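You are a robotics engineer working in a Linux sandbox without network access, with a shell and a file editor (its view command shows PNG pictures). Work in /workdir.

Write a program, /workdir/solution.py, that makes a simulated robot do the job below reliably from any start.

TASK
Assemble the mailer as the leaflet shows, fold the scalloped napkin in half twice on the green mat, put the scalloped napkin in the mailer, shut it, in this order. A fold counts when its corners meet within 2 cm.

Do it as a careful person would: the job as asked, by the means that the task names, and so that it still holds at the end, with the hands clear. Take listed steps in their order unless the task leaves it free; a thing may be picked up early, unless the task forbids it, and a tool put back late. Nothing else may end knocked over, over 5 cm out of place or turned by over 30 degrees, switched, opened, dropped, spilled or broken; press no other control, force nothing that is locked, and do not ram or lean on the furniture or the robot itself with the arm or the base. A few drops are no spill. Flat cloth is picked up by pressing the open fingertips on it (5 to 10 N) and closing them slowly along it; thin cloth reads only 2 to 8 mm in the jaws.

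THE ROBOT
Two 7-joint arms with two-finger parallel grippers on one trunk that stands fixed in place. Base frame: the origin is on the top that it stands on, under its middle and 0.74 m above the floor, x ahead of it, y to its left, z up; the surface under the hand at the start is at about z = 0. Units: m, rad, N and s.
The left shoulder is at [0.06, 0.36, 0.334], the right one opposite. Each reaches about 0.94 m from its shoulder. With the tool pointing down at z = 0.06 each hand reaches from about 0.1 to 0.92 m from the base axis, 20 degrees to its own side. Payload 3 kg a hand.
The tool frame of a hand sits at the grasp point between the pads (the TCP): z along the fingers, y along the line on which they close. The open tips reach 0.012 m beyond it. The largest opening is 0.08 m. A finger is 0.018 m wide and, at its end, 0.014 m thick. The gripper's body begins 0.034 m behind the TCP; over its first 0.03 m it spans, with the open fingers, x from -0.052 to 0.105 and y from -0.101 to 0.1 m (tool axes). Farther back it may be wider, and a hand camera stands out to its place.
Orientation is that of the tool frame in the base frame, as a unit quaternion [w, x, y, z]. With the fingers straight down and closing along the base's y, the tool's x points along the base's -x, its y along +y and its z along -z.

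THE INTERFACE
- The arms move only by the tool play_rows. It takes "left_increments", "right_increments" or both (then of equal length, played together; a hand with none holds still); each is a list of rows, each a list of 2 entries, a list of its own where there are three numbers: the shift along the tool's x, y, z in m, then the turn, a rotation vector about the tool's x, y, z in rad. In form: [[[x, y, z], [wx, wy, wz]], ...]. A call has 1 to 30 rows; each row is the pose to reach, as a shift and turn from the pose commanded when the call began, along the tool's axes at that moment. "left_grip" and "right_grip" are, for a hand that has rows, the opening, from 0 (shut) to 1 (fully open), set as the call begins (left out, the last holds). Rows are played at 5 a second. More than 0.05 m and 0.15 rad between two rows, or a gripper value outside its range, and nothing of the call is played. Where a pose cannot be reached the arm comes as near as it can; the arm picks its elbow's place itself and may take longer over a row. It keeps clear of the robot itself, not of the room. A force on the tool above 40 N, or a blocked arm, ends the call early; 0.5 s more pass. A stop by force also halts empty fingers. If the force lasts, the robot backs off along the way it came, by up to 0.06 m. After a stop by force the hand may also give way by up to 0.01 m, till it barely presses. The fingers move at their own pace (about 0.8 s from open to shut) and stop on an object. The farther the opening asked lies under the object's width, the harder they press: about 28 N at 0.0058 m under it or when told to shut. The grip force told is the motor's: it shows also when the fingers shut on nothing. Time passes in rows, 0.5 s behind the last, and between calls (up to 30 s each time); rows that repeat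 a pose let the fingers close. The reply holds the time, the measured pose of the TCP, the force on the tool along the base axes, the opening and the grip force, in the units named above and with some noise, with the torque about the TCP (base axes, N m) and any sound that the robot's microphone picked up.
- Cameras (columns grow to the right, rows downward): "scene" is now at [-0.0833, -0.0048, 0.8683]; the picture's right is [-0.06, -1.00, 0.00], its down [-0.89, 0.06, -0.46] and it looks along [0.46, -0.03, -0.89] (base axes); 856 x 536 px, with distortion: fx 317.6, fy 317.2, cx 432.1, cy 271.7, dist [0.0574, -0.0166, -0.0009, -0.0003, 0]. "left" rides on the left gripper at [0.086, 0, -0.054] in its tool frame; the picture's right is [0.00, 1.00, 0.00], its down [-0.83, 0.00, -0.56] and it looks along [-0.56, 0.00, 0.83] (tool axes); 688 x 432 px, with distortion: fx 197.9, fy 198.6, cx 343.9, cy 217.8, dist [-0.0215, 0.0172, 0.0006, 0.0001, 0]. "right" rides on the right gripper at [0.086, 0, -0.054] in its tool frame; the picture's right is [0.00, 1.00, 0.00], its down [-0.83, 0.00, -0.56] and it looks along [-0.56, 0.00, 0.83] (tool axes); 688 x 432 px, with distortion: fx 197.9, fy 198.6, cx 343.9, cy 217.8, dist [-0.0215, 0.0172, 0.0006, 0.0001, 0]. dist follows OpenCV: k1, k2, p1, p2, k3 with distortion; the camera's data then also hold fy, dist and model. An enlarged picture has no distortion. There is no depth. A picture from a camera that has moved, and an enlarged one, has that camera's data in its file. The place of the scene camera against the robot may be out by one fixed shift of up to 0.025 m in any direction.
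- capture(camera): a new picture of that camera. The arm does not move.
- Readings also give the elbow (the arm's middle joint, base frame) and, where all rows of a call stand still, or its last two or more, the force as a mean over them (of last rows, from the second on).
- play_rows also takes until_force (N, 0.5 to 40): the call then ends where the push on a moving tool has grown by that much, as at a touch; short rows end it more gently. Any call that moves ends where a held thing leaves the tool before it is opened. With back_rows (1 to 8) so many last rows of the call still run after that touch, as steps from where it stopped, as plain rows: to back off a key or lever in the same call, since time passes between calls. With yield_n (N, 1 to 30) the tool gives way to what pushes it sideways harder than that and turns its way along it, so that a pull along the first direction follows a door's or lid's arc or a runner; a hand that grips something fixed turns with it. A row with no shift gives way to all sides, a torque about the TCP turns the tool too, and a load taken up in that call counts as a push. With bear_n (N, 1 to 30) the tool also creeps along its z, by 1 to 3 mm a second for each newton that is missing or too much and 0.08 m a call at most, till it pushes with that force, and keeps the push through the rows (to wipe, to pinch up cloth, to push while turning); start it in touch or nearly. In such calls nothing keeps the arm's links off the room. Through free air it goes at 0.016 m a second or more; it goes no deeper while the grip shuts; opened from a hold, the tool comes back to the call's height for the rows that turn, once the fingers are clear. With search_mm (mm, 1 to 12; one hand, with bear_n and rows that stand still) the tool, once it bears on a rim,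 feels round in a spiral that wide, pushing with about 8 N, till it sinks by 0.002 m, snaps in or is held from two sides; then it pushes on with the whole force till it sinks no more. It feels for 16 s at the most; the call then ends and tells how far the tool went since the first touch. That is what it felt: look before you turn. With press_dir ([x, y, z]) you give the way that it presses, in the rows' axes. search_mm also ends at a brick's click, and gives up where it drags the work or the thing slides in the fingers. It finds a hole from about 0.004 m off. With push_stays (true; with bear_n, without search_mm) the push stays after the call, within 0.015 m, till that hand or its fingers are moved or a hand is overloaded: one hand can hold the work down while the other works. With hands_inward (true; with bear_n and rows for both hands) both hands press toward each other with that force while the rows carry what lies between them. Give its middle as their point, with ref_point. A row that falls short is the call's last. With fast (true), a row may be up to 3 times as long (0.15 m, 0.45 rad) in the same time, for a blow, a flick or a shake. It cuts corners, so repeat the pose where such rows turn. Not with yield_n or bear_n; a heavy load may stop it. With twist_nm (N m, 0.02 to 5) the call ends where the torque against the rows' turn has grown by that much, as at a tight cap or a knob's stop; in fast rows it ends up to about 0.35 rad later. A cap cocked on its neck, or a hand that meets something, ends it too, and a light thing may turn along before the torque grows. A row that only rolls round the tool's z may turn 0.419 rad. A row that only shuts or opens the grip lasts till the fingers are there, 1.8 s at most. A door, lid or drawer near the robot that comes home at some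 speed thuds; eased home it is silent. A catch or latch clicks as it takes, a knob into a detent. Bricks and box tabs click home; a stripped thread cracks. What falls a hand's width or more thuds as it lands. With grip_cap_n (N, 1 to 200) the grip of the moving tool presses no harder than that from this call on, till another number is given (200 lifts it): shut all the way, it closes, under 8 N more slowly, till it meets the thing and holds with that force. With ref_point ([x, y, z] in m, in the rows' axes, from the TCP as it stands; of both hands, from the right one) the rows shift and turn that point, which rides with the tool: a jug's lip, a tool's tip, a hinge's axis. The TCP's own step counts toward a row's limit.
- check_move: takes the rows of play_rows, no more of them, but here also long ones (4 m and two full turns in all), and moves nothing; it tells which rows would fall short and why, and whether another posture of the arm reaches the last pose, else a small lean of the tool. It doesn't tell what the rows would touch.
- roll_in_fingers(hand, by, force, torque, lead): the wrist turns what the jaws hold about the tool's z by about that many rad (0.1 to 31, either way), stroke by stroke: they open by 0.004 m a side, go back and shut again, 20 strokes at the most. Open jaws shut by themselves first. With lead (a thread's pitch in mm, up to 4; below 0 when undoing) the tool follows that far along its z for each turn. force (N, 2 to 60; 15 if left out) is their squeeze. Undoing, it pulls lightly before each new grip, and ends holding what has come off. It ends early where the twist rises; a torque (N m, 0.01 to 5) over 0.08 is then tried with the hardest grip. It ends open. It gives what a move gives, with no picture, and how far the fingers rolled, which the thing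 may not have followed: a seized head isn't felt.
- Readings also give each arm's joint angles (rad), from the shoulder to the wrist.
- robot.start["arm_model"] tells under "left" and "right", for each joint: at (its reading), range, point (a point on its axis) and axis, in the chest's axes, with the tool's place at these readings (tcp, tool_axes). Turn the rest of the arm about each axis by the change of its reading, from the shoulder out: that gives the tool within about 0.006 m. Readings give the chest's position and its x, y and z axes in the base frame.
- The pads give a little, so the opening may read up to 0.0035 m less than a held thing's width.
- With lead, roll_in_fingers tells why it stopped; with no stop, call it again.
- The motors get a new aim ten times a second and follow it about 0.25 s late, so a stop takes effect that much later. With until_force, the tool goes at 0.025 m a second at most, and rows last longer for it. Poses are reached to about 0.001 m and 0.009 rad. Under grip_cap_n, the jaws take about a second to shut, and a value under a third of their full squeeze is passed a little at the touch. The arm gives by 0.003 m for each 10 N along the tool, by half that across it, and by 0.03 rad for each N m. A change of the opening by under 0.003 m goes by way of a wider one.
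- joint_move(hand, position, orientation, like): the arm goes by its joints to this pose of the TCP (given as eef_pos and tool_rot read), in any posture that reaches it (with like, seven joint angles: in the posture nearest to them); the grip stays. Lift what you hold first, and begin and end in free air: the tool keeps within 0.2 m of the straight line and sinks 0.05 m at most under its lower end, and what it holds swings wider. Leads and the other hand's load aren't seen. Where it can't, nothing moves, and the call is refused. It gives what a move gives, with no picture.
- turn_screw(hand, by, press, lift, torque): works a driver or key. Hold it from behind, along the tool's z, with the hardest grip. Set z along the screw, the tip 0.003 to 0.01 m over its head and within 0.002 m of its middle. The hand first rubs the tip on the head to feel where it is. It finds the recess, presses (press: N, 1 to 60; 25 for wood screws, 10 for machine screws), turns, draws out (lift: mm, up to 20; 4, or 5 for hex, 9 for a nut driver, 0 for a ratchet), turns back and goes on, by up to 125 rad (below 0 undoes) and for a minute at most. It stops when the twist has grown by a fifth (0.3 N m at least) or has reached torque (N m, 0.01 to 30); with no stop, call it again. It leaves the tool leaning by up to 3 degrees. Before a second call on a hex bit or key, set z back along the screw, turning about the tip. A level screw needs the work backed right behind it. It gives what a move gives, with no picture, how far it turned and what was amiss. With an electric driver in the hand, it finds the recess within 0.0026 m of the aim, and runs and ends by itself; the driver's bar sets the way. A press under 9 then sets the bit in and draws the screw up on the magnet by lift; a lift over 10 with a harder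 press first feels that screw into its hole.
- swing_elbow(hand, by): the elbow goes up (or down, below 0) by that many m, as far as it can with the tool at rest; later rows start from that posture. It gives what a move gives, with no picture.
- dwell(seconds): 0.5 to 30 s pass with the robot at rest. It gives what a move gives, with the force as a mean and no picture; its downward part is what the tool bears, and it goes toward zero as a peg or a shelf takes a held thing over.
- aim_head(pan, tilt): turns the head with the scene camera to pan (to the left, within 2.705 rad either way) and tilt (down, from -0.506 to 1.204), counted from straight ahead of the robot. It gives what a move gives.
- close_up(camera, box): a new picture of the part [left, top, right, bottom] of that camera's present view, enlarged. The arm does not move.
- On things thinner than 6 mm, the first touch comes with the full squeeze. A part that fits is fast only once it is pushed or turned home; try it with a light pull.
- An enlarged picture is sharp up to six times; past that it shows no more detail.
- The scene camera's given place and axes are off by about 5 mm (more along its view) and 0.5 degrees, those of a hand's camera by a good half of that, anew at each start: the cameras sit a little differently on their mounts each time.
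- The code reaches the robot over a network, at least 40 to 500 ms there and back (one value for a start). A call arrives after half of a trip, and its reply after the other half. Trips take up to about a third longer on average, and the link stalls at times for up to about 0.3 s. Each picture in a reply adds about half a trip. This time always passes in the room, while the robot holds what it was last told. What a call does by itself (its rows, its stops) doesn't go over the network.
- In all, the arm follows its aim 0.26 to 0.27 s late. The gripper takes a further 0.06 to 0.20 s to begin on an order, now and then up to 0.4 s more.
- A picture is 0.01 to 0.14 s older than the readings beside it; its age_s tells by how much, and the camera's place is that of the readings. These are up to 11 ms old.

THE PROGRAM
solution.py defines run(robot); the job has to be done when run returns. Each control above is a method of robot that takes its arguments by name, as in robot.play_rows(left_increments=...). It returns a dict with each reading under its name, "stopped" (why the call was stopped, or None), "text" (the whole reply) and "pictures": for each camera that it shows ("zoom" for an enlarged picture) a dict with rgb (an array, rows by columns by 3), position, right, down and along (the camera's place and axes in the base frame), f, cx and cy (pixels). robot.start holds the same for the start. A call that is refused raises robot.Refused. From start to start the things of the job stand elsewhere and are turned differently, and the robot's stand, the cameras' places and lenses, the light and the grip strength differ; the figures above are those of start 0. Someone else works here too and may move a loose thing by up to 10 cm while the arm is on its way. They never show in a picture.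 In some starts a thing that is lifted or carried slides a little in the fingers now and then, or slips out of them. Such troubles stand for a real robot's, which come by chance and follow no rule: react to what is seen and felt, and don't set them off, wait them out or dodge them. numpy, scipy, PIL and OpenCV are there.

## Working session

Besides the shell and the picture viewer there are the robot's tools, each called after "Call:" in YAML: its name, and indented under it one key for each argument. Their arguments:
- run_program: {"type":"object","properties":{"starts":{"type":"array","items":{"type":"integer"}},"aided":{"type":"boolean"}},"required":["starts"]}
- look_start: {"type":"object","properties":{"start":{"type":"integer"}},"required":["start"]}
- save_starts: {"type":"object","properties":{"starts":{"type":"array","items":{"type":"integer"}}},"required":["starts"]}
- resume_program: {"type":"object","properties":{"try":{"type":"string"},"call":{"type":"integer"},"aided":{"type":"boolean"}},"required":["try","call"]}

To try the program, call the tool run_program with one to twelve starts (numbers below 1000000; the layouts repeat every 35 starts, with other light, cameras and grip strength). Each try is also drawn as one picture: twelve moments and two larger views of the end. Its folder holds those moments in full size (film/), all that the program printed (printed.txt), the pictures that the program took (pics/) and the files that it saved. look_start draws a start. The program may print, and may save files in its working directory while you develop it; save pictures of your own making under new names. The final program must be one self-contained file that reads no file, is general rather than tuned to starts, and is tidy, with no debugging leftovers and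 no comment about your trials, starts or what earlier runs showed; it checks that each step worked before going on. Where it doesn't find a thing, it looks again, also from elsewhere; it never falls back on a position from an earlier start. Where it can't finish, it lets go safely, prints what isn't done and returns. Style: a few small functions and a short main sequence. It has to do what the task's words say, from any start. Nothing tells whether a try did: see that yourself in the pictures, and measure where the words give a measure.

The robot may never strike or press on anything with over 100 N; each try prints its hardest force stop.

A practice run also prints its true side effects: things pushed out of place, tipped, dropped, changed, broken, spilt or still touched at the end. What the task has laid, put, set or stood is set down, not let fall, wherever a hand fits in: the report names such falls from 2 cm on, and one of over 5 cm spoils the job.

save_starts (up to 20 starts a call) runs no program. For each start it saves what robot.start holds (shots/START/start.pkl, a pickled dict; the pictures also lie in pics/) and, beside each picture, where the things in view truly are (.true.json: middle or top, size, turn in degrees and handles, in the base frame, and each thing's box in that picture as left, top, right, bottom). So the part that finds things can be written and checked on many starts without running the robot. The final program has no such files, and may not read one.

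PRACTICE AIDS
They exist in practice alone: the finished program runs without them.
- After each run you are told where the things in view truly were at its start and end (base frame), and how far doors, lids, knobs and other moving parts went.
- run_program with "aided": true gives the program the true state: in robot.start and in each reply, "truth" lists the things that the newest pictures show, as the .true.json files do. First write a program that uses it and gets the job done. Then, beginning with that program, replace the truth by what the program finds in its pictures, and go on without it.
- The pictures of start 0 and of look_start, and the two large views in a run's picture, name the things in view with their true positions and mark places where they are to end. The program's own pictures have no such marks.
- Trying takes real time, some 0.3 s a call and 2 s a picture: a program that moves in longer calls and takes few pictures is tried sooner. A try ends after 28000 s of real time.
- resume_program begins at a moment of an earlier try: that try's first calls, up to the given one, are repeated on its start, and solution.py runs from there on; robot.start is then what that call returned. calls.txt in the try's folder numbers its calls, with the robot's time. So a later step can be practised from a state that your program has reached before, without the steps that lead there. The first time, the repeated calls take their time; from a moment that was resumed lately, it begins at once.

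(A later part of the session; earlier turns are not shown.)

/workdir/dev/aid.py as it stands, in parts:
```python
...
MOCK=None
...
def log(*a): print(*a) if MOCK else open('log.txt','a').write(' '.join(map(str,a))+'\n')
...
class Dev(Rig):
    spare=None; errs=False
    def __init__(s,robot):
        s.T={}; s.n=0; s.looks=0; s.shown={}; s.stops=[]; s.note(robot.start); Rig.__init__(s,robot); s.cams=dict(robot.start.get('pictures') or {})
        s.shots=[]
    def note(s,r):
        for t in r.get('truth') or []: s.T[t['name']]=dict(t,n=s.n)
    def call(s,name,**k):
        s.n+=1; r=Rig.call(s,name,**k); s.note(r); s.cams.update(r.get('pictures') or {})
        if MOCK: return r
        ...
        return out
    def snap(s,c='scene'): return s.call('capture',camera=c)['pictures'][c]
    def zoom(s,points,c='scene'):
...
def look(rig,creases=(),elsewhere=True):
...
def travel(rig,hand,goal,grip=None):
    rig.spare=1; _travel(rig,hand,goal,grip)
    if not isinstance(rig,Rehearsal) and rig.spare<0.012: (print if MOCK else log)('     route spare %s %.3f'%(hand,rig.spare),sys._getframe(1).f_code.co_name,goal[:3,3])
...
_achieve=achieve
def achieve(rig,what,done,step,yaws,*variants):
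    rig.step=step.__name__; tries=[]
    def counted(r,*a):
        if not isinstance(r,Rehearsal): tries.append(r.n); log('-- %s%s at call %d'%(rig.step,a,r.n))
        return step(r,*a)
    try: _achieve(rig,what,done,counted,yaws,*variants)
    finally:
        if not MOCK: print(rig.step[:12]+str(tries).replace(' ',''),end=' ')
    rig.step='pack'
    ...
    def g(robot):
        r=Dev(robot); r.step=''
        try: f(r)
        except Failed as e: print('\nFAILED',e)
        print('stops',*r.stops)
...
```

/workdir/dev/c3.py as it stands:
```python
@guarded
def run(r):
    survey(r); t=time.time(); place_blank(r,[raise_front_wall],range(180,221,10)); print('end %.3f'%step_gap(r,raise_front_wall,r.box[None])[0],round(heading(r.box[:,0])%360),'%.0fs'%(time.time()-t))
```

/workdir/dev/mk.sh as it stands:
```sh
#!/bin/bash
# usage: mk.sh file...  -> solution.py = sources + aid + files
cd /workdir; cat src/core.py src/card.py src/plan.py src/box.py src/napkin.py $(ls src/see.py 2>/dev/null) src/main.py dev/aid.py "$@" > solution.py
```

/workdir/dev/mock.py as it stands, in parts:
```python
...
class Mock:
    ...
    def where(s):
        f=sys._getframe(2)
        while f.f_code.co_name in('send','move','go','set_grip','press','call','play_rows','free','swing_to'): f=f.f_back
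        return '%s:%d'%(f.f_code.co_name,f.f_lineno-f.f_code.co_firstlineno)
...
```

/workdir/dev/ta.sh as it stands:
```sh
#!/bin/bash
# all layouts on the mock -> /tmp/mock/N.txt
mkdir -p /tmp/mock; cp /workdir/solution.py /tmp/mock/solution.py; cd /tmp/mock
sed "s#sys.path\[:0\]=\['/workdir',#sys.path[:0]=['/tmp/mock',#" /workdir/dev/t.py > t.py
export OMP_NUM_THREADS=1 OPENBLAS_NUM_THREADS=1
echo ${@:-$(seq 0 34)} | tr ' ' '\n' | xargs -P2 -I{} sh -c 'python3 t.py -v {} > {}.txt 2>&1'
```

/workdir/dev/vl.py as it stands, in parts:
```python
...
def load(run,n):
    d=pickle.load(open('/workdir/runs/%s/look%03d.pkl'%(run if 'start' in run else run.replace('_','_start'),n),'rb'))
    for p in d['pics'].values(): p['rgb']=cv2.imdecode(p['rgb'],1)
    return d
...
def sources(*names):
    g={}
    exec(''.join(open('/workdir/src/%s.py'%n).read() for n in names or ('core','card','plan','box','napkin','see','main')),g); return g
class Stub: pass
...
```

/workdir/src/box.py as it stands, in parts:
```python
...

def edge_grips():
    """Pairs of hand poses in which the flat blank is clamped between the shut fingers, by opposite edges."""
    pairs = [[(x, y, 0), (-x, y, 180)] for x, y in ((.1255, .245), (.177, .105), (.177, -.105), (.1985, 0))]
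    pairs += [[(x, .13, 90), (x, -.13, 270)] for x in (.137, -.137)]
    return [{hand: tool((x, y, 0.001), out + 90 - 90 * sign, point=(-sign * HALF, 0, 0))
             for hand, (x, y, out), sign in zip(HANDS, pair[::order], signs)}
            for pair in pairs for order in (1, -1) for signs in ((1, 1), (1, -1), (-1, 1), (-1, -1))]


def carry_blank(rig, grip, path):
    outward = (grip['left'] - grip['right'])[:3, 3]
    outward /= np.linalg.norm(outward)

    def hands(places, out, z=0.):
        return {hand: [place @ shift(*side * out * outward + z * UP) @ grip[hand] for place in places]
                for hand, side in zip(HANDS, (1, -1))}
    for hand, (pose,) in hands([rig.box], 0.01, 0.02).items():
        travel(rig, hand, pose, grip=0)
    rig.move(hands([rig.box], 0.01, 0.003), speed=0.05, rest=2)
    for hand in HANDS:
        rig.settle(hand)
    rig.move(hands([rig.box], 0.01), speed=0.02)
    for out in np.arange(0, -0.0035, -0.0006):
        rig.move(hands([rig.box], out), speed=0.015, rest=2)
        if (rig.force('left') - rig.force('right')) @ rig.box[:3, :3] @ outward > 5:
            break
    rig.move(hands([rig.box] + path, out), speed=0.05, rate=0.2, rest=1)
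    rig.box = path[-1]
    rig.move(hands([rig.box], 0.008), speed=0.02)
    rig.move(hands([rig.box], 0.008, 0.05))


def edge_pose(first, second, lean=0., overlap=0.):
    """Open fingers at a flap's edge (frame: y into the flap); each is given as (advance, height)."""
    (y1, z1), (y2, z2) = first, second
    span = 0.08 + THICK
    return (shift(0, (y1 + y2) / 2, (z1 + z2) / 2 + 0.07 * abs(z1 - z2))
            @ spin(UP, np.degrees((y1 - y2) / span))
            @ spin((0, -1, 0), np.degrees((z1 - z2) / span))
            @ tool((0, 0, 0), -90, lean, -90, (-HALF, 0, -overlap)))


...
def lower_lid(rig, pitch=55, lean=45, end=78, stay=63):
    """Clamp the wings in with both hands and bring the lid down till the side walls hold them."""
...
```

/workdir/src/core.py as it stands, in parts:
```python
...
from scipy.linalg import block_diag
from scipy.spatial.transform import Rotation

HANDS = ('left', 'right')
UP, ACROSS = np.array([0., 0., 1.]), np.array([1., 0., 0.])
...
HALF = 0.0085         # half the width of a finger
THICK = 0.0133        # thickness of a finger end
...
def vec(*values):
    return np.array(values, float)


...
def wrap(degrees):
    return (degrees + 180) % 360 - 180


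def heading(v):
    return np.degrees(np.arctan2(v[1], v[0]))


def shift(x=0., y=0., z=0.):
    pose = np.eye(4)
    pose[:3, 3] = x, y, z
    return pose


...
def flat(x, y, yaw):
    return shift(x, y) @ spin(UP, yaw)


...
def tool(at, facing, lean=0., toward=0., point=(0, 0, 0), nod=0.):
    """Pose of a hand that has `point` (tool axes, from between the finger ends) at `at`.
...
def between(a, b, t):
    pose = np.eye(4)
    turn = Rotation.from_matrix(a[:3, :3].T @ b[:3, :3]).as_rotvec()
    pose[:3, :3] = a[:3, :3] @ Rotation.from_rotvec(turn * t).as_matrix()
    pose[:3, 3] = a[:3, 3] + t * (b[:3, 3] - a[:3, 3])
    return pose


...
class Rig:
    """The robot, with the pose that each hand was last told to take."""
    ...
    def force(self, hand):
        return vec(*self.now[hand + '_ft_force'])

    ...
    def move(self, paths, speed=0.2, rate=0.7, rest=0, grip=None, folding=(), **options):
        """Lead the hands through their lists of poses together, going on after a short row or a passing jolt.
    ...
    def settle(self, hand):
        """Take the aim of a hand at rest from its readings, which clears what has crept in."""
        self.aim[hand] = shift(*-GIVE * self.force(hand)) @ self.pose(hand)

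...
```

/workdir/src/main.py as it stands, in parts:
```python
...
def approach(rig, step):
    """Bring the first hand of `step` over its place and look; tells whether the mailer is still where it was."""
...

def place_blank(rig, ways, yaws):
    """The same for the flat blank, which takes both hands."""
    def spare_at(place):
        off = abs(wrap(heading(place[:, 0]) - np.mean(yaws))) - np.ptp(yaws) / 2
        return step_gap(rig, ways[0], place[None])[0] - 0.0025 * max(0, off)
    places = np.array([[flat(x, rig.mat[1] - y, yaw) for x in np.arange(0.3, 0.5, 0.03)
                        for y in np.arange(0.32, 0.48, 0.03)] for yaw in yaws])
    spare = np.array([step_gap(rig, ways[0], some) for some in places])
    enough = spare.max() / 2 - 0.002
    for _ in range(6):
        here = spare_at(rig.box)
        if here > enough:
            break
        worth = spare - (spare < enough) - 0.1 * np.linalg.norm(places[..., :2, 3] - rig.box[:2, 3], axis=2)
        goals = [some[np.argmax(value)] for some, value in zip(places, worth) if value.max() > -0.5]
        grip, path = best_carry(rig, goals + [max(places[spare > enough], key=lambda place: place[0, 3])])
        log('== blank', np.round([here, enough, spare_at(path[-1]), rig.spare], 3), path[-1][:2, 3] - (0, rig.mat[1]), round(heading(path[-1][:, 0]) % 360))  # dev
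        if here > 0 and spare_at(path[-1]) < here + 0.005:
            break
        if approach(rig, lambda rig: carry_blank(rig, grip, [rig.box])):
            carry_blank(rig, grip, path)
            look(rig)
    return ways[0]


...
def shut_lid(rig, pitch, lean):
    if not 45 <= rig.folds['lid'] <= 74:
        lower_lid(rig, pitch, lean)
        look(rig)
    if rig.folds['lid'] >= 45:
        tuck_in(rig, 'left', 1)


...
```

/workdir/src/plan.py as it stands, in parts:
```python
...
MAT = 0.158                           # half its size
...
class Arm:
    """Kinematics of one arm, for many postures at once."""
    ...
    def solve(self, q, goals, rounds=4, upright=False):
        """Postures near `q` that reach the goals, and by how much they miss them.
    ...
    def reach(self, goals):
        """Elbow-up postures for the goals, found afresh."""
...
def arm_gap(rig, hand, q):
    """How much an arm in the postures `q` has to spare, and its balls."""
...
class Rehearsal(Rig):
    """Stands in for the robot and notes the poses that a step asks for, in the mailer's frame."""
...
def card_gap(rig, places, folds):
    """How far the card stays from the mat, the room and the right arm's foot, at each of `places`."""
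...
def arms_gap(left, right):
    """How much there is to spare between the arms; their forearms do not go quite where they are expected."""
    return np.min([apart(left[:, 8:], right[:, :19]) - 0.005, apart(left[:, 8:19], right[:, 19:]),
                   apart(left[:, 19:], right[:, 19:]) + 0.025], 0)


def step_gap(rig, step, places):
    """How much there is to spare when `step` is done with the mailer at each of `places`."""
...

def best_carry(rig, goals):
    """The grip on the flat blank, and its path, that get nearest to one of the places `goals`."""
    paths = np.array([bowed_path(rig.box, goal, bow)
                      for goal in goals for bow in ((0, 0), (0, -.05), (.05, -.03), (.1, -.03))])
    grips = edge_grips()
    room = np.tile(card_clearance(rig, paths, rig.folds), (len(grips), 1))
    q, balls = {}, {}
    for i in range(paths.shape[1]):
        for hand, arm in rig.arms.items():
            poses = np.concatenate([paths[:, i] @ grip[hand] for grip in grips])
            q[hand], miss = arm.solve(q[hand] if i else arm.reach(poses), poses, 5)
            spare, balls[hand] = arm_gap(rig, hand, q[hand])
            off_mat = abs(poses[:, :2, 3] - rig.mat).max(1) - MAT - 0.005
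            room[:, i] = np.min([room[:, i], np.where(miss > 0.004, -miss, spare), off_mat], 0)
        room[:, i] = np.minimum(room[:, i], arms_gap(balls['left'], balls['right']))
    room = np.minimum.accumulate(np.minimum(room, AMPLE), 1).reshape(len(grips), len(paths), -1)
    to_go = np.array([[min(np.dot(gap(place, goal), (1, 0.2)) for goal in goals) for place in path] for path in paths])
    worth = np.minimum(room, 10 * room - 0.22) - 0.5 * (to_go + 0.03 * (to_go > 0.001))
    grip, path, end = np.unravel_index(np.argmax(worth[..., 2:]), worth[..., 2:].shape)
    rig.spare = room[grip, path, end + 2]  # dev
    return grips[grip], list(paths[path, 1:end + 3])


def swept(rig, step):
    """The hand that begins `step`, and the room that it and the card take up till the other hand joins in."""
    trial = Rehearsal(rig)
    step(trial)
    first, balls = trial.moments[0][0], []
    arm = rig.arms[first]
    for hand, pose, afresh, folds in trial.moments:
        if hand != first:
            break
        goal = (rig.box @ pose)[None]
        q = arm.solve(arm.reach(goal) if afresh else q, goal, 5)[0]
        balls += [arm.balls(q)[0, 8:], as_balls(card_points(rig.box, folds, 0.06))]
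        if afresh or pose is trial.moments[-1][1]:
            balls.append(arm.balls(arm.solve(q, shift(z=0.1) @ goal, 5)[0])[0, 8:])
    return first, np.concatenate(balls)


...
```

View /workdir/runs/072_start127/film.png

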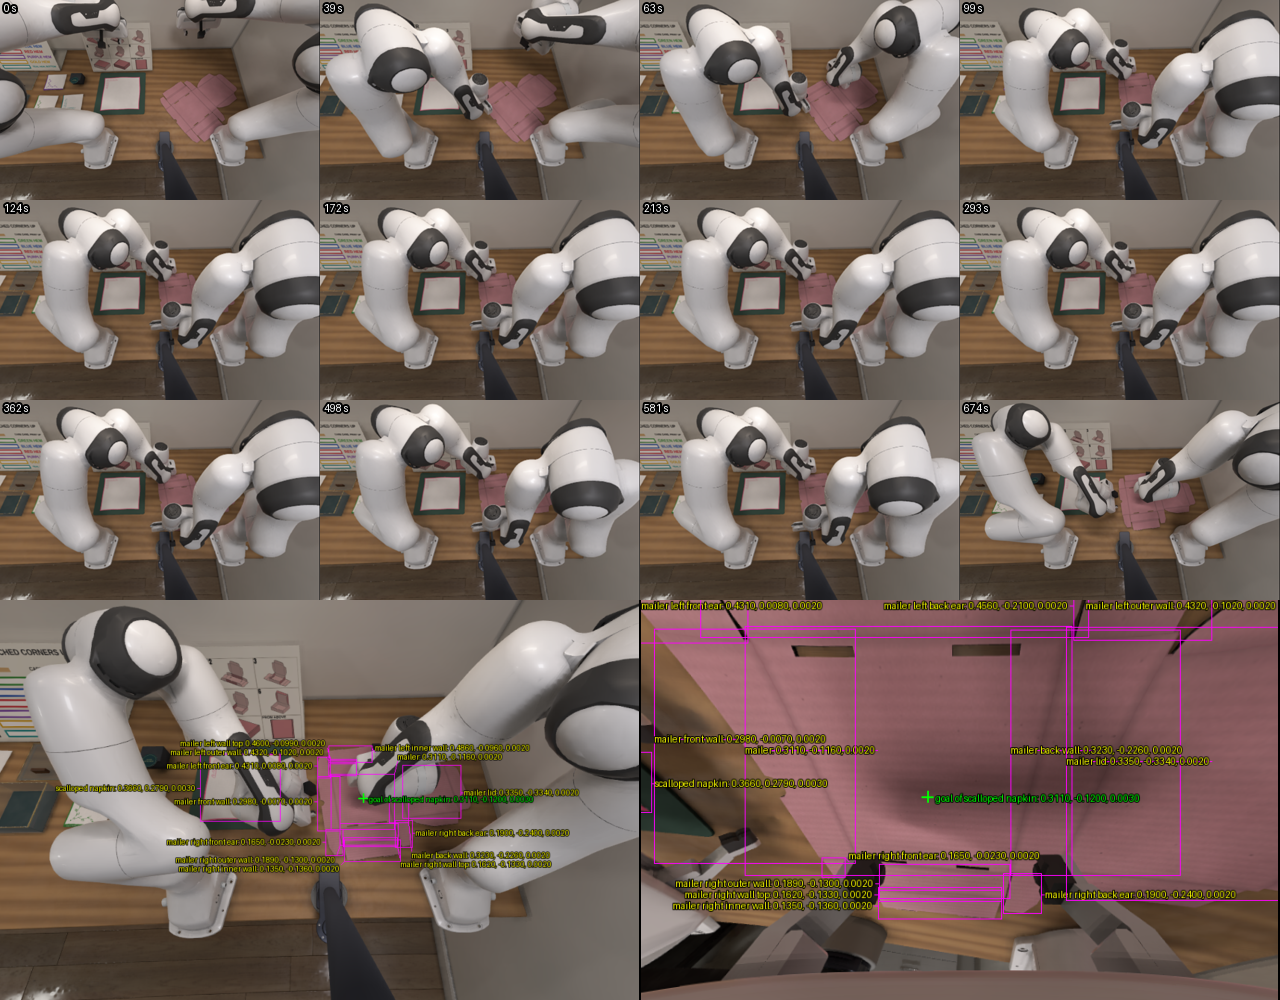

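```bash
cd /workdir && cp -r src src_072 && python3 - <<'E'
import re
def sub(path, start, end, new):
    s=open(path).read(); i=s.index(start); j=s.index(end,i); open(path,'w').write(s[:i]+new+s[j:])
sub('src/box.py','def edge_grips():','def edge_pose(','''def carry_blank(rig, grip, path):
    """Clamp the flat blank by opposite edges between the shut fingers of both hands, and slide it along `path`."""
    outward = (grip['left'] - grip['right'])[:3, 3]
    outward /= np.linalg.norm(outward)

    def hands(place, out, z=0.):
        return {hand: [between(rig.box, place, t) @ shift(*side * out * outward + z * UP) @ grip[hand]
                       for t in (1 / 3, 2 / 3, 1)] for hand, side in zip(HANDS, (1, -1))}

    def squeeze(place, out):
        for hand in HANDS:
            rig.settle(hand)
        rig.move(hands(place, out), speed=0.04, rate=0.2, rest=1)
        rig.box = place
        return (rig.force('left') - rig.force('right')) @ place[:3, :3] @ outward / 2
    for hand, poses in hands(rig.box, 0.007, 0.02).items():
        travel(rig, hand, poses[0], grip=0)
    rig.move(hands(rig.box, 0.007, 0.003), speed=0.05)
    squeeze(rig.box, 0.007)
    out = 0.
    for place in [rig.box] + path:
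        while squeeze(place, out) < 2 and out > -0.004:
            out -= 0.0006
        if out <= -0.004:     # it has slipped out
            break
    squeeze(rig.box, 0.006)
    rig.move(hands(rig.box, 0.006, 0.05))


''')
sub('src/plan.py','def best_carry(rig, goals):','def swept(','''def finger_gap(rig, hand, poses):
    """How much there is to spare for an upright hand whose shut fingers stand on the table, and the arm's balls."""
    arm = rig.arms[hand]
    q, miss = arm.solve(arm.reach(poses), poses, 2)
    spare, balls = arm_gap(rig, hand, q)
    corners = poses[:, :2] @ np.array([(x, y, 0, 1) for x in (-0.016, 0.016) for y in (-THICK, THICK)]).T
    off_mat = abs(corners - rig.mat[:, None]).max(1).min(1) - MAT
    off_feet = np.linalg.norm(poses[:, None, :2, 3] - ((0.06, -0.36), (0, 0)), axis=2).min(1) - 0.19
    return np.min([np.where(miss > 0.004, -miss, spare), 4 * off_mat + 0.008, off_feet], 0), balls


def carry_gaps(rig, places):
    """The grips on opposite edges of the flat blank, and how much each has to spare at each of `places`."""
    pairs = [[(x, y, 0), (-x, y, 180)] for x, y in ((.1255, .245), (.177, .105), (.177, -.105), (.1985, 0))]
    pairs += [[(x, .13, 90), (x, -.13, 270)] for x in (.137, -.137)]
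    grips, room = [], []
    for pair in pairs + [pair[::-1] for pair in pairs]:
        poses = [[tool((x, y, 0.0014), out + 90 - 90 * sign, point=(-sign * HALF, 0, 0)) for sign in (1, -1)]
                 for x, y, out in pair]
        gaps = [[finger_gap(rig, hand, places @ pose) for pose in some] for hand, some in zip(HANDS, poses)]
        for i, j in np.ndindex(2, 2):
            spare = np.minimum(gaps[0][i][0], gaps[1][j][0])
            fit = spare > 0
            spare[fit] = np.minimum(spare[fit], arms_gap(gaps[0][i][1][fit], gaps[1][j][1][fit]))
            grips.append({'left': poses[0][i], 'right': poses[1][j]})
            room.append(spare)
    return grips, np.array(room)


def best_carry(rig, step, yaws):
    """The first grip and path of the easiest way to where the flat blank leaves room for `step`; no path if it may stay."""
    def final_cost(places):
        off = abs(wrap(np.array([heading(place[:, 0]) for place in places]) - np.mean(yaws))) - np.ptp(yaws) / 2
        spare = step_gap(rig, step, places) - 0.002 * np.maximum(0, off)
        return (np.maximum(0, 0.032 - spare) / 0.004) ** 4 + 1e6 * (spare < 0)
    regrip, here = 30, vec(*rig.box[:2, 3], heading(rig.box[:, 0]) % 360)
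    if final_cost(rig.box[None])[0] < regrip:
        return None, []
    size = vec(0.025, 0.02, 10)
    low = np.minimum((0.25, rig.mat[1] - 0.48, yaws[0]), here - (0, 0, 10))
    high = np.maximum((0.5, rig.mat[1] - 0.33, yaws[-1]), here + (0, 0, 10))
    node = np.int32(np.ceil((here - low) / size))
    shape = tuple(node + np.int32(np.ceil((high - here) / size)) + 1)
    places = np.array([flat(*here + (index - node) * size) for index in np.ndindex(shape)]).reshape(*shape, 4, 4)
    card = card_gap(rig, places.reshape(-1, 4, 4), rig.folds).reshape(shape)
    free = card >= min(0.02, card[tuple(node)] - 0.001)
    grips, room = carry_gaps(rig, places[free])
    toll, final = np.full((len(grips), *shape), np.inf), np.full(shape, np.inf)
    toll[:, free] = np.where(room > 0, 1 + (np.maximum(0, 0.035 - room) / 0.009) ** 4, np.inf)
    final[free] = final_cost(places[free])
    cost, stride = toll + final, -0.3 * np.linalg.norm(np.indices((1, 3, 3, 3))[1:] - 1, axis=0)
    for _ in range(50):
        ended = np.minimum(final, cost.min(0) + regrip)
        cost = toll + np.minimum(ended, grey_erosion(cost, structure=stride, mode='constant', cval=np.inf))
    node, path = tuple(node), []
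    grip = np.argmin(cost[(..., *node)])
    rig.spare = [ended[node], final[node], int(free.sum())]  # dev
    while ended[node] < final[node] and not path or cost[grip][node] - toll[grip][node] < ended[node] - 0.01:
        around = [tuple(np.clip(np.add(node, by) - 1, 0, np.subtract(shape, 1))) for by in np.ndindex(3, 3, 3)]
        node = min(around, key=lambda near: cost[grip][near] + 0.3 * np.linalg.norm(np.subtract(near, node)))
        path.append(places[node])
        rig.spare.append(round(toll[grip][node]))  # dev
    return grips[grip], path


''')
sub('src/main.py','def place_blank(','def achieve(','''def place_blank(rig, ways, yaws):
    """The same for the flat blank, which takes both hands."""
    for _ in range(7):
        grip, path = best_carry(rig, ways[0], yaws)
        log('== blank', np.round(np.float64(rig.spare)).tolist(), [(*np.round(p[:2, 3] - (0, rig.mat[1]), 2).tolist(), round(heading(p[:, 0]) % 360)) for p in [rig.box] + path[-1:]], grip and [np.round(g[:2, 3], 2).tolist() for g in grip.values()])  # dev
        if not path:
            break
        if approach(rig, lambda rig: carry_blank(rig, grip, [])):
            carry_blank(rig, grip, path)
            look(rig)
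    return ways[0]


''')
s=open('src/core.py').read().replace('from scipy.spatial','from scipy.ndimage import grey_erosion\nfrom scipy.spatial'); open('src/core.py','w').write(s)
s=open('dev/aid.py').read().replace("    spare=None;","    spare=[0];")
s=s.replace("    def snap(s,","    def force(s,hand):\n        f=sys._getframe(1)\n        if MOCK and f.f_code.co_name=='squeeze': return (3 if hand=='left' else -3)*f.f_locals['place'][:3,:3]@f.f_locals['outward']\n        return Rig.force(s,hand)\n    def snap(s,")
open('dev/aid.py','w').write(s)
E
sed -i 's/^        grip, path = best_carry(rig, ways\[0\], yaws)/        rig.spare = [0]  # dev\n&/' src/main.py
dev/mk.sh dev/c3.py; time dev/ta.sh 6 22; cat /tmp/mock/6.txt /tmp/mock/22.txt | cut -c1-220 | head -50
```

```text
== blank [142.0, 42896984.0, 1161.0, 1.0, 1.0, 1.0, 1.0, 1.0, 1.0] [(0.26, -0.37, 84), (0.29, -0.41, 144)] [[0.19, -0.1], [-0.19, -0.1]]
== blank [103.0, 17199589.0, 647.0, 1.0, 1.0, 1.0, 1.0, 1.0, 1.0, 1.0, 1.0] [(0.29, -0.41, 144), (0.36, -0.43, 214)] [[-0.14, -0.14], [-0.14, 0.14]]
== blank [61.0, 61.0, 386.0] [(0.36, -0.43, 214)] [[-0.14, -0.14], [-0.14, 0.14]]
end 0.021 214 17s
stops
6 [0.32 0.08] 114s 50 calls 0
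!43 place_blank>carry_blank>squeeze l pole -0.002 [ 0.42 -0.25  0.01] q[ 1.8  1.4 -1.1  1.4  1.2  1.1  2. ]
!45 place_blank>carry_blank>squeeze l reach -0.012 [ 0.39 -0.21  0.01] q[ 2.   1.6 -1.3  1.6  1.6  1.3  2.1]
!46 place_blank>carry_blank>squeeze l pole -0.043 [ 0.39 -0.2   0.01] q[ 2.   1.5 -1.3  1.7  1.6  1.3  2.1]
!47 place_blank>carry_blank>squeeze l reach -0.051 [ 0.38 -0.17  0.01] q[ 2.1  1.5 -1.3  1.8  1.6  1.3  2.1]
!47 place_blank>carry_blank>squeeze l pole -0.045 [ 0.38 -0.17  0.01] q[ 2.1  1.5 -1.3  1.8  1.6  1.3  2.1]
!48 place_blank>carry_blank>squeeze l reach -0.195 [ 0.38 -0.16  0.01] q[ 2.2  1.6 -1.5  1.8  1.8  1.4  2.1]
!48 place_blank>carry_blank>squeeze l pole -0.050 [ 0.38 -0.16  0.01] q[ 2.2  1.6 -1.5  1.8  1.8  1.4  2.1]
!49 place_blank>carry_blank>squeeze l reach -0.185 [ 0.4  -0.16  0.01] q[ 2.2  1.6 -1.5  1.8  1.8  1.4  2.1]
!49 place_blank>carry_blank>squeeze l pole -0.044 [ 0.4  -0.16  0.01] q[ 2.2  1.6 -1.5  1.8  1.8  1.4  2.1]
!50 place_blank>carry_blank l reach -0.184 [ 0.4  -0.16  0.04] q[ 2.2  1.6 -1.5  1.8  1.8  1.5  2.1]
!50 place_blank>carry_blank l pole -0.040 [ 0.4  -0.16  0.04] q[ 2.2  1.6 -1.5  1.8  1.8  1.5  2.1]
== blank [37.0, 1720268.0, 445.0, 1.0, 1.0, 1.0, 1.0] [(0.24, -0.46, 216), (0.34, -0.4, 176)] [[-0.14, -0.14], [-0.14, 0.14]]
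== blank [0.0] [(0.34, -0.4, 176)] None
end 0.040 176 4s
stops
22 [0.37 0.28] 60s 27 calls 0
real	0m20.409s
user	0m24.387s
sys	0m0.826s
```

```bash
cd /workdir && cat > /tmp/p.py <<'E'
import sys,pickle; sys.path.insert(0,'dev')
from vl import *
g=sources(); globals().update(g); np.set_printoptions(precision=2,suppress=True,linewidth=200)
st=pickle.load(open('shots/6/start.pkl','rb')); a=Arm(st,'left'); print(a.low,a.high)
P=np.array([tool((.4,-.2,.001),f) for f in range(0,360,10)]); q,m=a.solve(a.reach(P),P,2)
for f,qq,mm in zip(range(0,360,10),q,m):
    if abs(qq[2])>.03 or f%90==0: print(f,qq,round(mm,4))
E
python3 /tmp/p.py
```

```text
[-2.86 -1.73 -2.86  0.1  -2.86 -0.58 -3.65] [2.86 1.73 2.86 3.04 2.86 3.12 2.08]
0 [ 1.03  0.8   0.    1.75 -0.    0.59 -2.12] 0.0
90 [ 1.03  0.8   0.    1.75 -0.    0.59 -0.55] 0.0
180 [ 1.03  0.8   0.    1.75 -0.    0.59  1.03] 0.0
220 [ 1.08  0.81 -0.06  1.75  0.08  0.59  1.67] 0.0
230 [ 1.17  0.81 -0.15  1.74  0.19  0.6   1.78] 0.0
240 [ 1.3   0.84 -0.28  1.74  0.36  0.62  1.85] 0.0
250 [ 1.44  0.88 -0.45  1.72  0.57  0.67  1.91] 0.0
260 [ 0.57  0.9   0.5   1.72 -0.62  0.69 -3.49] 0.0
270 [ 0.72  0.84  0.32  1.73 -0.41  0.63 -3.43] 0.0
280 [ 0.86  0.82  0.18  1.74 -0.23  0.6  -3.37] 0.0
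290 [ 0.95  0.81  0.08  1.75 -0.1   0.59 -3.28] 0.0
```

```bash
cd /workdir && python3 - <<'E'
s=open('src/plan.py').read()
s=s.replace("    return np.min([np.where(miss > 0.004, -miss, spare), 4 * off_mat + 0.008, off_feet], 0), balls",
"    upright = 0.05 - 0.18 * abs(q[:, 2])     # the elbow swings out where the wrist can turn no further\n    return np.min([np.where(miss > 0.004, -miss, spare), 4 * off_mat + 0.008, off_feet, upright], 0), balls")
open('src/plan.py','w').write(s)
E
dev/mk.sh dev/c3.py; time dev/ta.sh; for i in $(seq 0 34); do echo "$i: $(grep -c '== blank.*\]\]' /tmp/mock/$i.txt) $(grep '== blank' /tmp/mock/$i.txt | sed 's/== blank \[\([0-9]*\)\.0[^]]*\]/\1/; s/ \[\[.*//; s/ None//; s/0\././g; s/, /,/g' | awk 'NR==1{printf "%s ",$1} {printf "%s",$2}' | sed 's/\]\[([^)]*)//g') $(grep -e '^end' -e FAIL -e Error /tmp/mock/$i.txt) $(grep -c '^!' /tmp/mock/$i.txt)"; done
```

```text
0: 2 70 [(.41,-.42,133),(.34,-.42,163),(.39,-.44,183)] end 0.032 183 11s 0
1: 1 43 [(.31,-.46,114),(.46,-.42,184)] end 0.027 184 8s 0
2: 1 46 [(.33,-.41,70),(.4,-.41,180)] end 0.036 180 10s 0
3: 1 45 [(.3,-.38,82),(.4,-.44,182)] end 0.031 182 9s 0
4: 1 37 [(.27,-.41,204),(.37,-.43,214)] end 0.029 214 4s 0
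5: 1 35 [(.29,-.37,181),(.36,-.39,211)] end 0.033 211 6s 0
6: 3 147 [(.26,-.37,84),(.26,-.41,154),(.36,-.43,214)] end 0.021 214 19s 3
7: 1 39 [(.35,-.41,118),(.43,-.41,178)] end 0.033 178 7s 0
8: 1 43 [(.39,-.44,87),(.39,-.4,177)] end 0.037 177 10s 0
9: 1 52 [(.34,-.49,120),(.39,-.43,180)] end 0.028 180 9s 0
10: 1 37 [(.39,-.43,137),(.39,-.35,177)] end 0.036 177 7s 0
11: 1 86 [(.26,-.4,79),(.39,-.44,179)] end 0.027 179 12s 1
12: 1 32 [(.41,-.43,174),(.41,-.43,184)] end 0.032 184 6s 0
13: 1 216 [(.35,-.37,221)] end 0.019 221 3s 0
14: 1 36 [(.3,-.43,250),(.37,-.41,220)] end 0.029 220 6s 0
15: 1 37 [(.43,-.43,233),(.38,-.39,213)] end 0.028 213 6s 0
16: 1 38 [(.4,-.45,135),(.43,-.37,185)] end 0.040 185 8s 0
17: 1 37 [(.34,-.38,145),(.41,-.42,185)] end 0.031 185 7s 0
18: 1 35 [(.34,-.47,156),(.39,-.43,186)] end 0.031 186 7s 0
19: 1 36 [(.26,-.4,233),(.36,-.4,213)] end 0.031 213 6s 0
20: 2 74 [(.29,-.39,273),(.29,-.43,243),(.37,-.43,193)] end 0.032 193 13s 0
21: 1 38 [(.24,-.42,161),(.36,-.44,201)] end 0.032 201 8s 0
22: 1 37 [(.24,-.46,216),(.34,-.4,176)] end 0.040 176 6s 0
23: 1 37 [(.26,-.49,238),(.36,-.43,218)] end 0.031 218 5s 0
24: 1 1991829 [(.26,-.36,204)] end -0.094 204 4s 0
25: 1 34 [(.3,-.39,200),(.35,-.43,210)] end 0.030 210 4s 0
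26: 1 55 [(.45,-.38,131),(.4,-.32,181)] end 0.028 181 6s 0
27: 0 0 [(.34,-.34,179)] end 0.040 179 0s 0
28: 1 35 [(.28,-.48,225),(.36,-.46,215)] end 0.033 215 4s 0
29: 1 37 [(.34,-.42,144),(.38,-.44,184)] end 0.029 184 5s 0
30: 1 43 [(.28,-.45,94),(.4,-.43,184)] end 0.031 184 8s 0
31: 1 41 [(.26,-.46,161),(.36,-.44,211)] end 0.032 211 5s 1
32: 1 36 [(.27,-.48,223),(.37,-.46,213)] end 0.032 213 4s 0
33: 2 73 [(.23,-.4,292),(.31,-.44,252),(.36,-.44,212)] end 0.033 212 10s 0
34: 2 73 [(.46,-.4,118),(.38,-.4,158),(.41,-.44,178)] end 0.031 178 11s 0
real	3m0.875s
user	5m0.606s
sys	0m10.909s
```

```bash
cd /workdir && grep -h '^!' /tmp/mock/{6,11,31}.txt | cut -c1-150; cat > /tmp/p.py <<'E'
import sys,pickle,json; sys.path.insert(0,'dev')
from vl import *
g=sources(); globals().update(g); np.set_printoptions(precision=3,suppress=True,linewidth=200)
for L in (24,13):
    st=pickle.load(open(f'shots/{L}/start.pkl','rb')); T={t['name']:t for t in json.load(open(f'shots/{L}/pics/000_scene.true.json'))['things']}
    rig=Stub(); rig.arms={h:Arm(st,h) for h in HANDS}; rig.mat=vec(*T['green mat']['top'][:2]); rig.leaflet=(rig.mat[0]+.163,rig.mat[1]-.235); m=T['mailer']; box=flat(*m['centre'][:2],m['yaw']); rig.keep_off=0
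    print(L,rig.mat,m['centre'],card_gap(rig,box[None],{}))
    for x,y,o in [(.1255,.245,0),(.177,.105,0),(.177,-.105,0),(.1985,0,0),(-.1255,.245,180),(-.177,.105,180),(-.177,-.105,180),(-.1985,0,180),(.137,.13,90),(.137,-.13,270),(-.137,.13,90),(-.137,-.13,270),(.04,.344,90),(.04,-.134,270),(-.04,.344,90),(-.04,-.134,270)]:
        P=np.array([box@tool((x,y,.0014),o+90-90*s,point=(-s*HALF,0,0)) for s in(1,-1)])
        print((x,y),P[0,:2,3],*[finger_gap(rig,h,P)[0] for h in HANDS])
E
python3 /tmp/p.py
```

```text
!28 place_blank>carry_blank>squeeze l pole -0.003 [ 0.15 -0.15  0.01] q[ 1.7  0.6 -0.2  2.3  0.3  0.3  0.7]
!30 place_blank>carry_blank l pole -0.014 [ 0.14 -0.15  0.04] q[ 1.7  0.5 -0.2  2.3  0.3  0.4  0.7]
!34 place_blank>approach>travel>travel l pole -0.014 [ 0.14 -0.15  0.1 ] q[ 1.8  0.3 -0.3  2.3  0.2  0.5  0.8]
!18 place_blank>carry_blank>travel>travel r reach -0.016 [ 0.33 -0.48  0.18] q[-0.4 -0.5 -0.   3.  -0.   0.6  1.4]
!18 place_blank>carry_blank>travel>travel r reach -0.016 [ 0.34 -0.46  0.14] q[-0.4 -0.3  0.1  3.   0.   0.4  1.5]
24 [0.37 0.03] [0.261, -0.328, 0.002] [0.051]
(0.1255, 0.245) [ 0.238 -0.606] [-0.175 -0.175] [0.028 0.031]
(0.177, 0.105) [ 0.134 -0.499] [-0.059 -0.059] [-0.287 -0.287]
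(0.177, -0.105) [ 0.049 -0.308] [-0.136 -0.136] [-0.458 -0.458]
(0.1985, 0) [ 0.072 -0.412] [-0.136 -0.136] [-0.457 -0.457]
(-0.1255, 0.245) [ 0.483 -0.497] [-0.149 -0.149] [-0.008  0.05 ]
(-0.177, 0.105) [ 0.473 -0.348] [-0.02 -0.02] [0.03 0.05]
(-0.177, -0.105) [ 0.388 -0.157] [0.048 0.048] [0.048 0.048]
(-0.1985, 0) [ 0.45  -0.244] [0.024 0.05 ] [0.024 0.05 ]
(0.137, 0.13) [ 0.192 -0.51 ] [-0.076 -0.076] [-0.126 -0.13 ]
(0.137, -0.13) [ 0.08  -0.257] [-0.085 -0.085] [-0.085 -0.33 ]
(-0.137, 0.13) [ 0.442 -0.399] [-0.047 -0.047] [0.05 0.05]
(-0.137, -0.13) [ 0.33  -0.146] [-0.001 -0.001] [-0.001 -0.001]
(0.04, 0.344) [ 0.368 -0.666] [-0.262 -0.262] [0.019 0.043]
(0.04, -0.134) [ 0.166 -0.214] [-0.009 -0.009] [-0.125 -0.186]
(-0.04, 0.344) [ 0.441 -0.634] [-0.255 -0.255] [0.05 0.05]
(-0.04, -0.134) [ 0.24  -0.182] [0.05 0.05] [-0.079 -0.033]
13 [0.32 0.13] [0.354, -0.239, 0.002] [0.02]
(0.1255, 0.245) [ 0.414 -0.512] [-0.134 -0.134] [0.05  0.033]
(0.177, 0.105) [ 0.283 -0.44 ] [-0.03 -0.03] [-0.066 -0.103]
(0.177, -0.105) [ 0.145 -0.281] [-0.074 -0.074] [-0.326 -0.339]
(0.1985, 0) [ 0.198 -0.375] [-0.051 -0.051] [-0.242 -0.051]
(-0.1255, 0.245) [ 0.616 -0.336] [-0.086 -0.086] [-0.017 -0.007]
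(-0.177, 0.105) [ 0.563 -0.197] [-0.008 -0.008] [0.011 0.005]
(-0.177, -0.105) [ 0.425 -0.038] [-0.034 -0.034] [-0.034 -0.034]
(-0.1985, 0) [ 0.51  -0.103] [-0.018 -0.018] [-0.018 -0.018]
(0.137, 0.13) [ 0.341 -0.433] [-0.04 -0.04] [0.014 0.014]
(0.137, -0.13) [ 0.16  -0.224] [-0.022 -0.022] [-0.14  -0.228]
(-0.137, 0.13) [ 0.548 -0.254] [0.028 0.028] [0.05 0.05]
(-0.137, -0.13) [ 0.367 -0.045] [-0.009 -0.009] [-0.009 -0.009]
(0.04, 0.344) [ 0.555 -0.531] [-0.211 -0.211] [0.05  0.048]
(0.04, -0.134) [ 0.23  -0.158] [0.05 0.05] [-0.046 -0.015]
(-0.04, 0.344) [ 0.615 -0.479] [-0.198 -0.198] [-0.006 -0.012]
(-0.04, -0.134) [ 0.291 -0.105] [0.05 0.05] [0.049 0.05 ]
```

```bash
cd /workdir && python3 - <<'E'
s=open('src/plan.py').read()
s=s.replace("    pairs += [[(x, .13, 90), (x, -.13, 270)] for x in (.137, -.137)]\n","    pairs += [[(side * x, back, 90), (side * x, front, 270)]\n              for x, back, front in ((.137, .13, -.13), (.04, .344, -.134)) for side in (1, -1)]\n")
open('src/plan.py','w').write(s)
E
cat > /tmp/sum.sh <<'E'
for i in $@; do echo "$i: $(grep '== blank' /tmp/mock/$i.txt | sed 's/== blank \[\([0-9]*\)\.0[^]]*\]/\1/; s/ None//; s/0\././g; s/, /,/g' | awk 'NR==1{printf "%s ",$1} {printf "%s%s",$2,$3}' | sed 's/\]\[([^)]*)//g') $(grep -e '^end' -e FAIL -e Error /tmp/mock/$i.txt) $(grep -c '^!' /tmp/mock/$i.txt)"; done
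E
dev/mk.sh dev/c3.py; L="6 11 13 24 31 20 33 34 26 0"; dev/ta.sh $L; bash /tmp/sum.sh $L;  grep -h '^!' /tmp/mock/{6,11,31,24,13}.txt | cut -c1-150
```

```text
6: 147 [(.26,-.37,84),(.26,-.41,154)][[.19,-.1],[-.19,-.1],(.36,-.43,214)][[-.14,-.14],[-.14,.14]][[-.14,-.14],[-.14,.14]] end 0.021 214 18s 3
11: 86 [(.26,-.4,79),(.39,-.44,179)][[.19,-.1],[-.19,-.1]] end 0.027 179 9s 1
13: 34 [(.35,-.37,221),(.4,-.37,201)][[.04,-.14],[.04,.35]] end 0.030 201 4s 0
24: 36 [(.26,-.36,204),(.36,-.38,204)][[-.04,-.14],[-.04,.35]] end 0.030 204 4s 0
31: 41 [(.26,-.46,161),(.36,-.44,211)][[-.14,-.14],[-.14,.14]] end 0.032 211 6s 1
20: 74 [(.29,-.39,273),(.29,-.43,243)][[-.19,.1],[.19,.1],(.37,-.43,193)][[-.14,-.14],[-.14,.14]] end 0.032 193 9s 0
33: 73 [(.23,-.4,292),(.31,-.44,252)][[-.19,.1],[.19,.1],(.36,-.44,212)][[-.14,-.14],[-.14,.14]] end 0.033 212 12s 0
34: 73 [(.46,-.4,118),(.38,-.4,158)][[.21,.0],[-.21,.0],(.41,-.44,178)][[.19,-.1],[-.19,-.1]] end 0.031 178 13s 0
26: 55 [(.45,-.38,131),(.4,-.32,181)][[.21,.0],[-.21,.0]] end 0.028 181 7s 0
0: 69 [(.41,-.42,133),(.44,-.4,153)][[.21,.0],[-.21,.0],(.39,-.38,183)][[.04,-.14],[.04,.35]] end 0.030 183 13s 0
!28 place_blank>carry_blank>squeeze l pole -0.003 [ 0.15 -0.15  0.01] q[ 1.7  0.6 -0.2  2.3  0.3  0.3  0.7]
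!30 place_blank>carry_blank l pole -0.014 [ 0.14 -0.15  0.04] q[ 1.7  0.5 -0.2  2.3  0.3  0.4  0.7]
!34 place_blank>approach>travel>travel l pole -0.014 [ 0.14 -0.15  0.1 ] q[ 1.8  0.3 -0.3  2.3  0.2  0.5  0.8]
!18 place_blank>carry_blank>travel>travel r reach -0.016 [ 0.33 -0.48  0.18] q[-0.4 -0.5 -0.   3.  -0.   0.6  1.4]
!18 place_blank>carry_blank>travel>travel r reach -0.016 [ 0.34 -0.46  0.14] q[-0.4 -0.3  0.1  3.   0.   0.4  1.5]
```

```bash
cd /workdir && cat > /tmp/p.py <<'E'
import sys,pickle,json; sys.path.insert(0,'dev')
from vl import *
g=sources(); globals().update(g); np.set_printoptions(precision=2,suppress=True,linewidth=200)
for run,n in (('109',40),('108',37),('125',47),('129',41)):
    d=pickle.load(open(f'runs/072_start{run}/look{n:03d}.pkl','rb')); d0=pickle.load(open(f'runs/072_start{run}/look{n-1:03d}.pkl','rb'))
    rig=Stub(); rig.arms={h:Arm(d['arm'],h) for h in HANDS}; rig.mat=d['mat']; rig.leaflet=(rig.mat[0]+.163,rig.mat[1]-.235); rig.keep_off=0; rig.box,rig.folds=d0['guess']; rig.packed=True
    print(run,rig.mat,rig.box[:2,3],'real before',np.array(d0['shots'][0][2]['left_joint angles']),'after',np.array(d['shots'][0][2]['left_joint angles']))
    t=Rehearsal(rig); lower_lid(t,66,52); q=None
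    for hand,pose,afresh,f in t.moments:
        if hand=='left':
            G=(rig.box@pose)[None]; a=rig.arms[hand]; q,m=a.solve(a.reach(G) if afresh else q,G,5)
            if run in('109','108'): print('  ',q[0],arm_gap(rig,hand,q)[0]*100)
    for v in ((62,45),(68,45),(66,52)):
        print('  ',v,*[np.round(1000*step_gap(rig,lambda r:shut_lid(r,*v),np.array([flat(x,rig.box[1,3],y) for x in(.34,.37,.4,.43)]))) for y in (260,270,280,290)])
E
python3 /tmp/p.py
```

```text
109 [0.32 0.13] [ 0.34 -0.19] real before [ 0.21  0.29  0.34  2.38  1.58  1.16 -1.44] after [ 1.39  0.2  -0.71  2.52  1.84  1.11 -1.72]
   [ 0.2   0.29  0.35  2.38  1.57  1.16 -1.43] [5.13]
   [ 0.26  0.33  0.38  2.32  1.63  1.06 -1.47] [5.15]
   [ 0.35  0.23  0.44  2.43  1.84  0.83 -1.82] [8.87]
   [ 0.46  0.23  0.48  2.47  2.2   0.63 -2.32] [12.48]
   [ 0.6   0.3   0.42  2.47  2.67  0.59 -2.99] [6.5]
   [ 0.58  0.22  0.41  2.6   2.64  0.66 -2.98] [7.73]
   [ 0.31  0.16  0.38  2.52  1.76  0.95 -1.75] [8.74]
   (62, 45) [-109.  -67.  -49.  -58.] [-36. -39. -46. -55.] [-46. -38. -47. -83.] [ -43.  -91. -111. -128.]
   (68, 45) [-96. -59. -47. -66.] [-39. -44. -48. -58.] [-22. -25. -63. -94.] [ -77.  -89. -103. -121.]
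   (66, 52) [-72. -50. -45. -46.] [ -8. -31. -46. -48.] [ 25.  11. -28. -66.] [-46. -50. -69. -98.]
108 [0.37 0.18] [ 0.37 -0.14] real before [ 0.08  0.32  0.31  2.35  1.44  1.26 -1.37] after [ 0.21  0.15  0.33  2.54  1.63  1.02 -1.73]
   [ 0.09  0.32  0.3   2.35  1.44  1.26 -1.38] [6.46]
   [ 0.15  0.34  0.34  2.31  1.5   1.16 -1.41] [6.6]
   [ 0.23  0.21  0.4   2.46  1.69  0.94 -1.76] [10.45]
   [ 0.33  0.17  0.47  2.55  2.03  0.72 -2.24] [14.23]
   [ 0.43  0.24  0.46  2.56  2.5   0.64 -2.91] [13.41]
   [ 0.4   0.17  0.44  2.68  2.47  0.71 -2.92] [13.08]
   [ 0.17  0.15  0.36  2.54  1.62  1.02 -1.73] [10.76]
   (62, 45) [-115.  -70.  -47.  -45.] [-24. -13. -35. -43.] [-50. -27. -19. -37.] [-86. -88. -84. -92.]
   (68, 45) [-98. -58. -44. -45.] [-17. -22. -43. -44.] [-20.  -5. -11. -51.] [-77. -66. -74. -85.]
   (66, 52) [-75. -53. -44. -45.] [  9.   2. -25. -43.] [ 26.  26.  22. -13.] [-23. -13. -22. -51.]
125 [0.32 0.03] [ 0.37 -0.29] real before [ 0.36  0.48  0.35  2.1   1.62  1.05 -1.32] after [ 1.61  0.5  -0.85  2.25  2.    1.22 -1.52]
   (62, 45) [-53. -44. -45. -61.] [-22. -40. -47. -56.] [ -5. -21. -48. -88.] [ -41.  -55.  -79. -114.]
   (68, 45) [-48. -44. -45. -69.] [-35. -43. -48. -60.] [ -7. -22. -63. -96.] [ -45.  -59.  -84. -121.]
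   (66, 52) [-44. -44. -45. -51.] [-14. -35. -46. -49.] [ -4.   9. -30. -70.] [ -51.  -49.  -72. -101.]
129 [0.37 0.03] [ 0.37 -0.26] real before [ 0.31  0.45  0.33  2.15  1.59  1.11 -1.32] after [ 1.65  0.47 -0.92  2.33  1.99  1.25 -1.58]
   (62, 45) [-67. -52. -44. -45.] [-17.  -7. -34. -45.] [-46. -17. -17. -36.] [-63. -51. -47. -71.]
   (68, 45) [-67. -49. -43. -45.] [  1. -20. -43. -45.] [-18.  -7. -15. -50.] [-34. -33. -53. -78.]
   (66, 52) [-29. -43. -43. -45.] [ 24.   3. -24. -45.] [  8.  24.  20. -12.] [-44. -25. -35. -56.]
```

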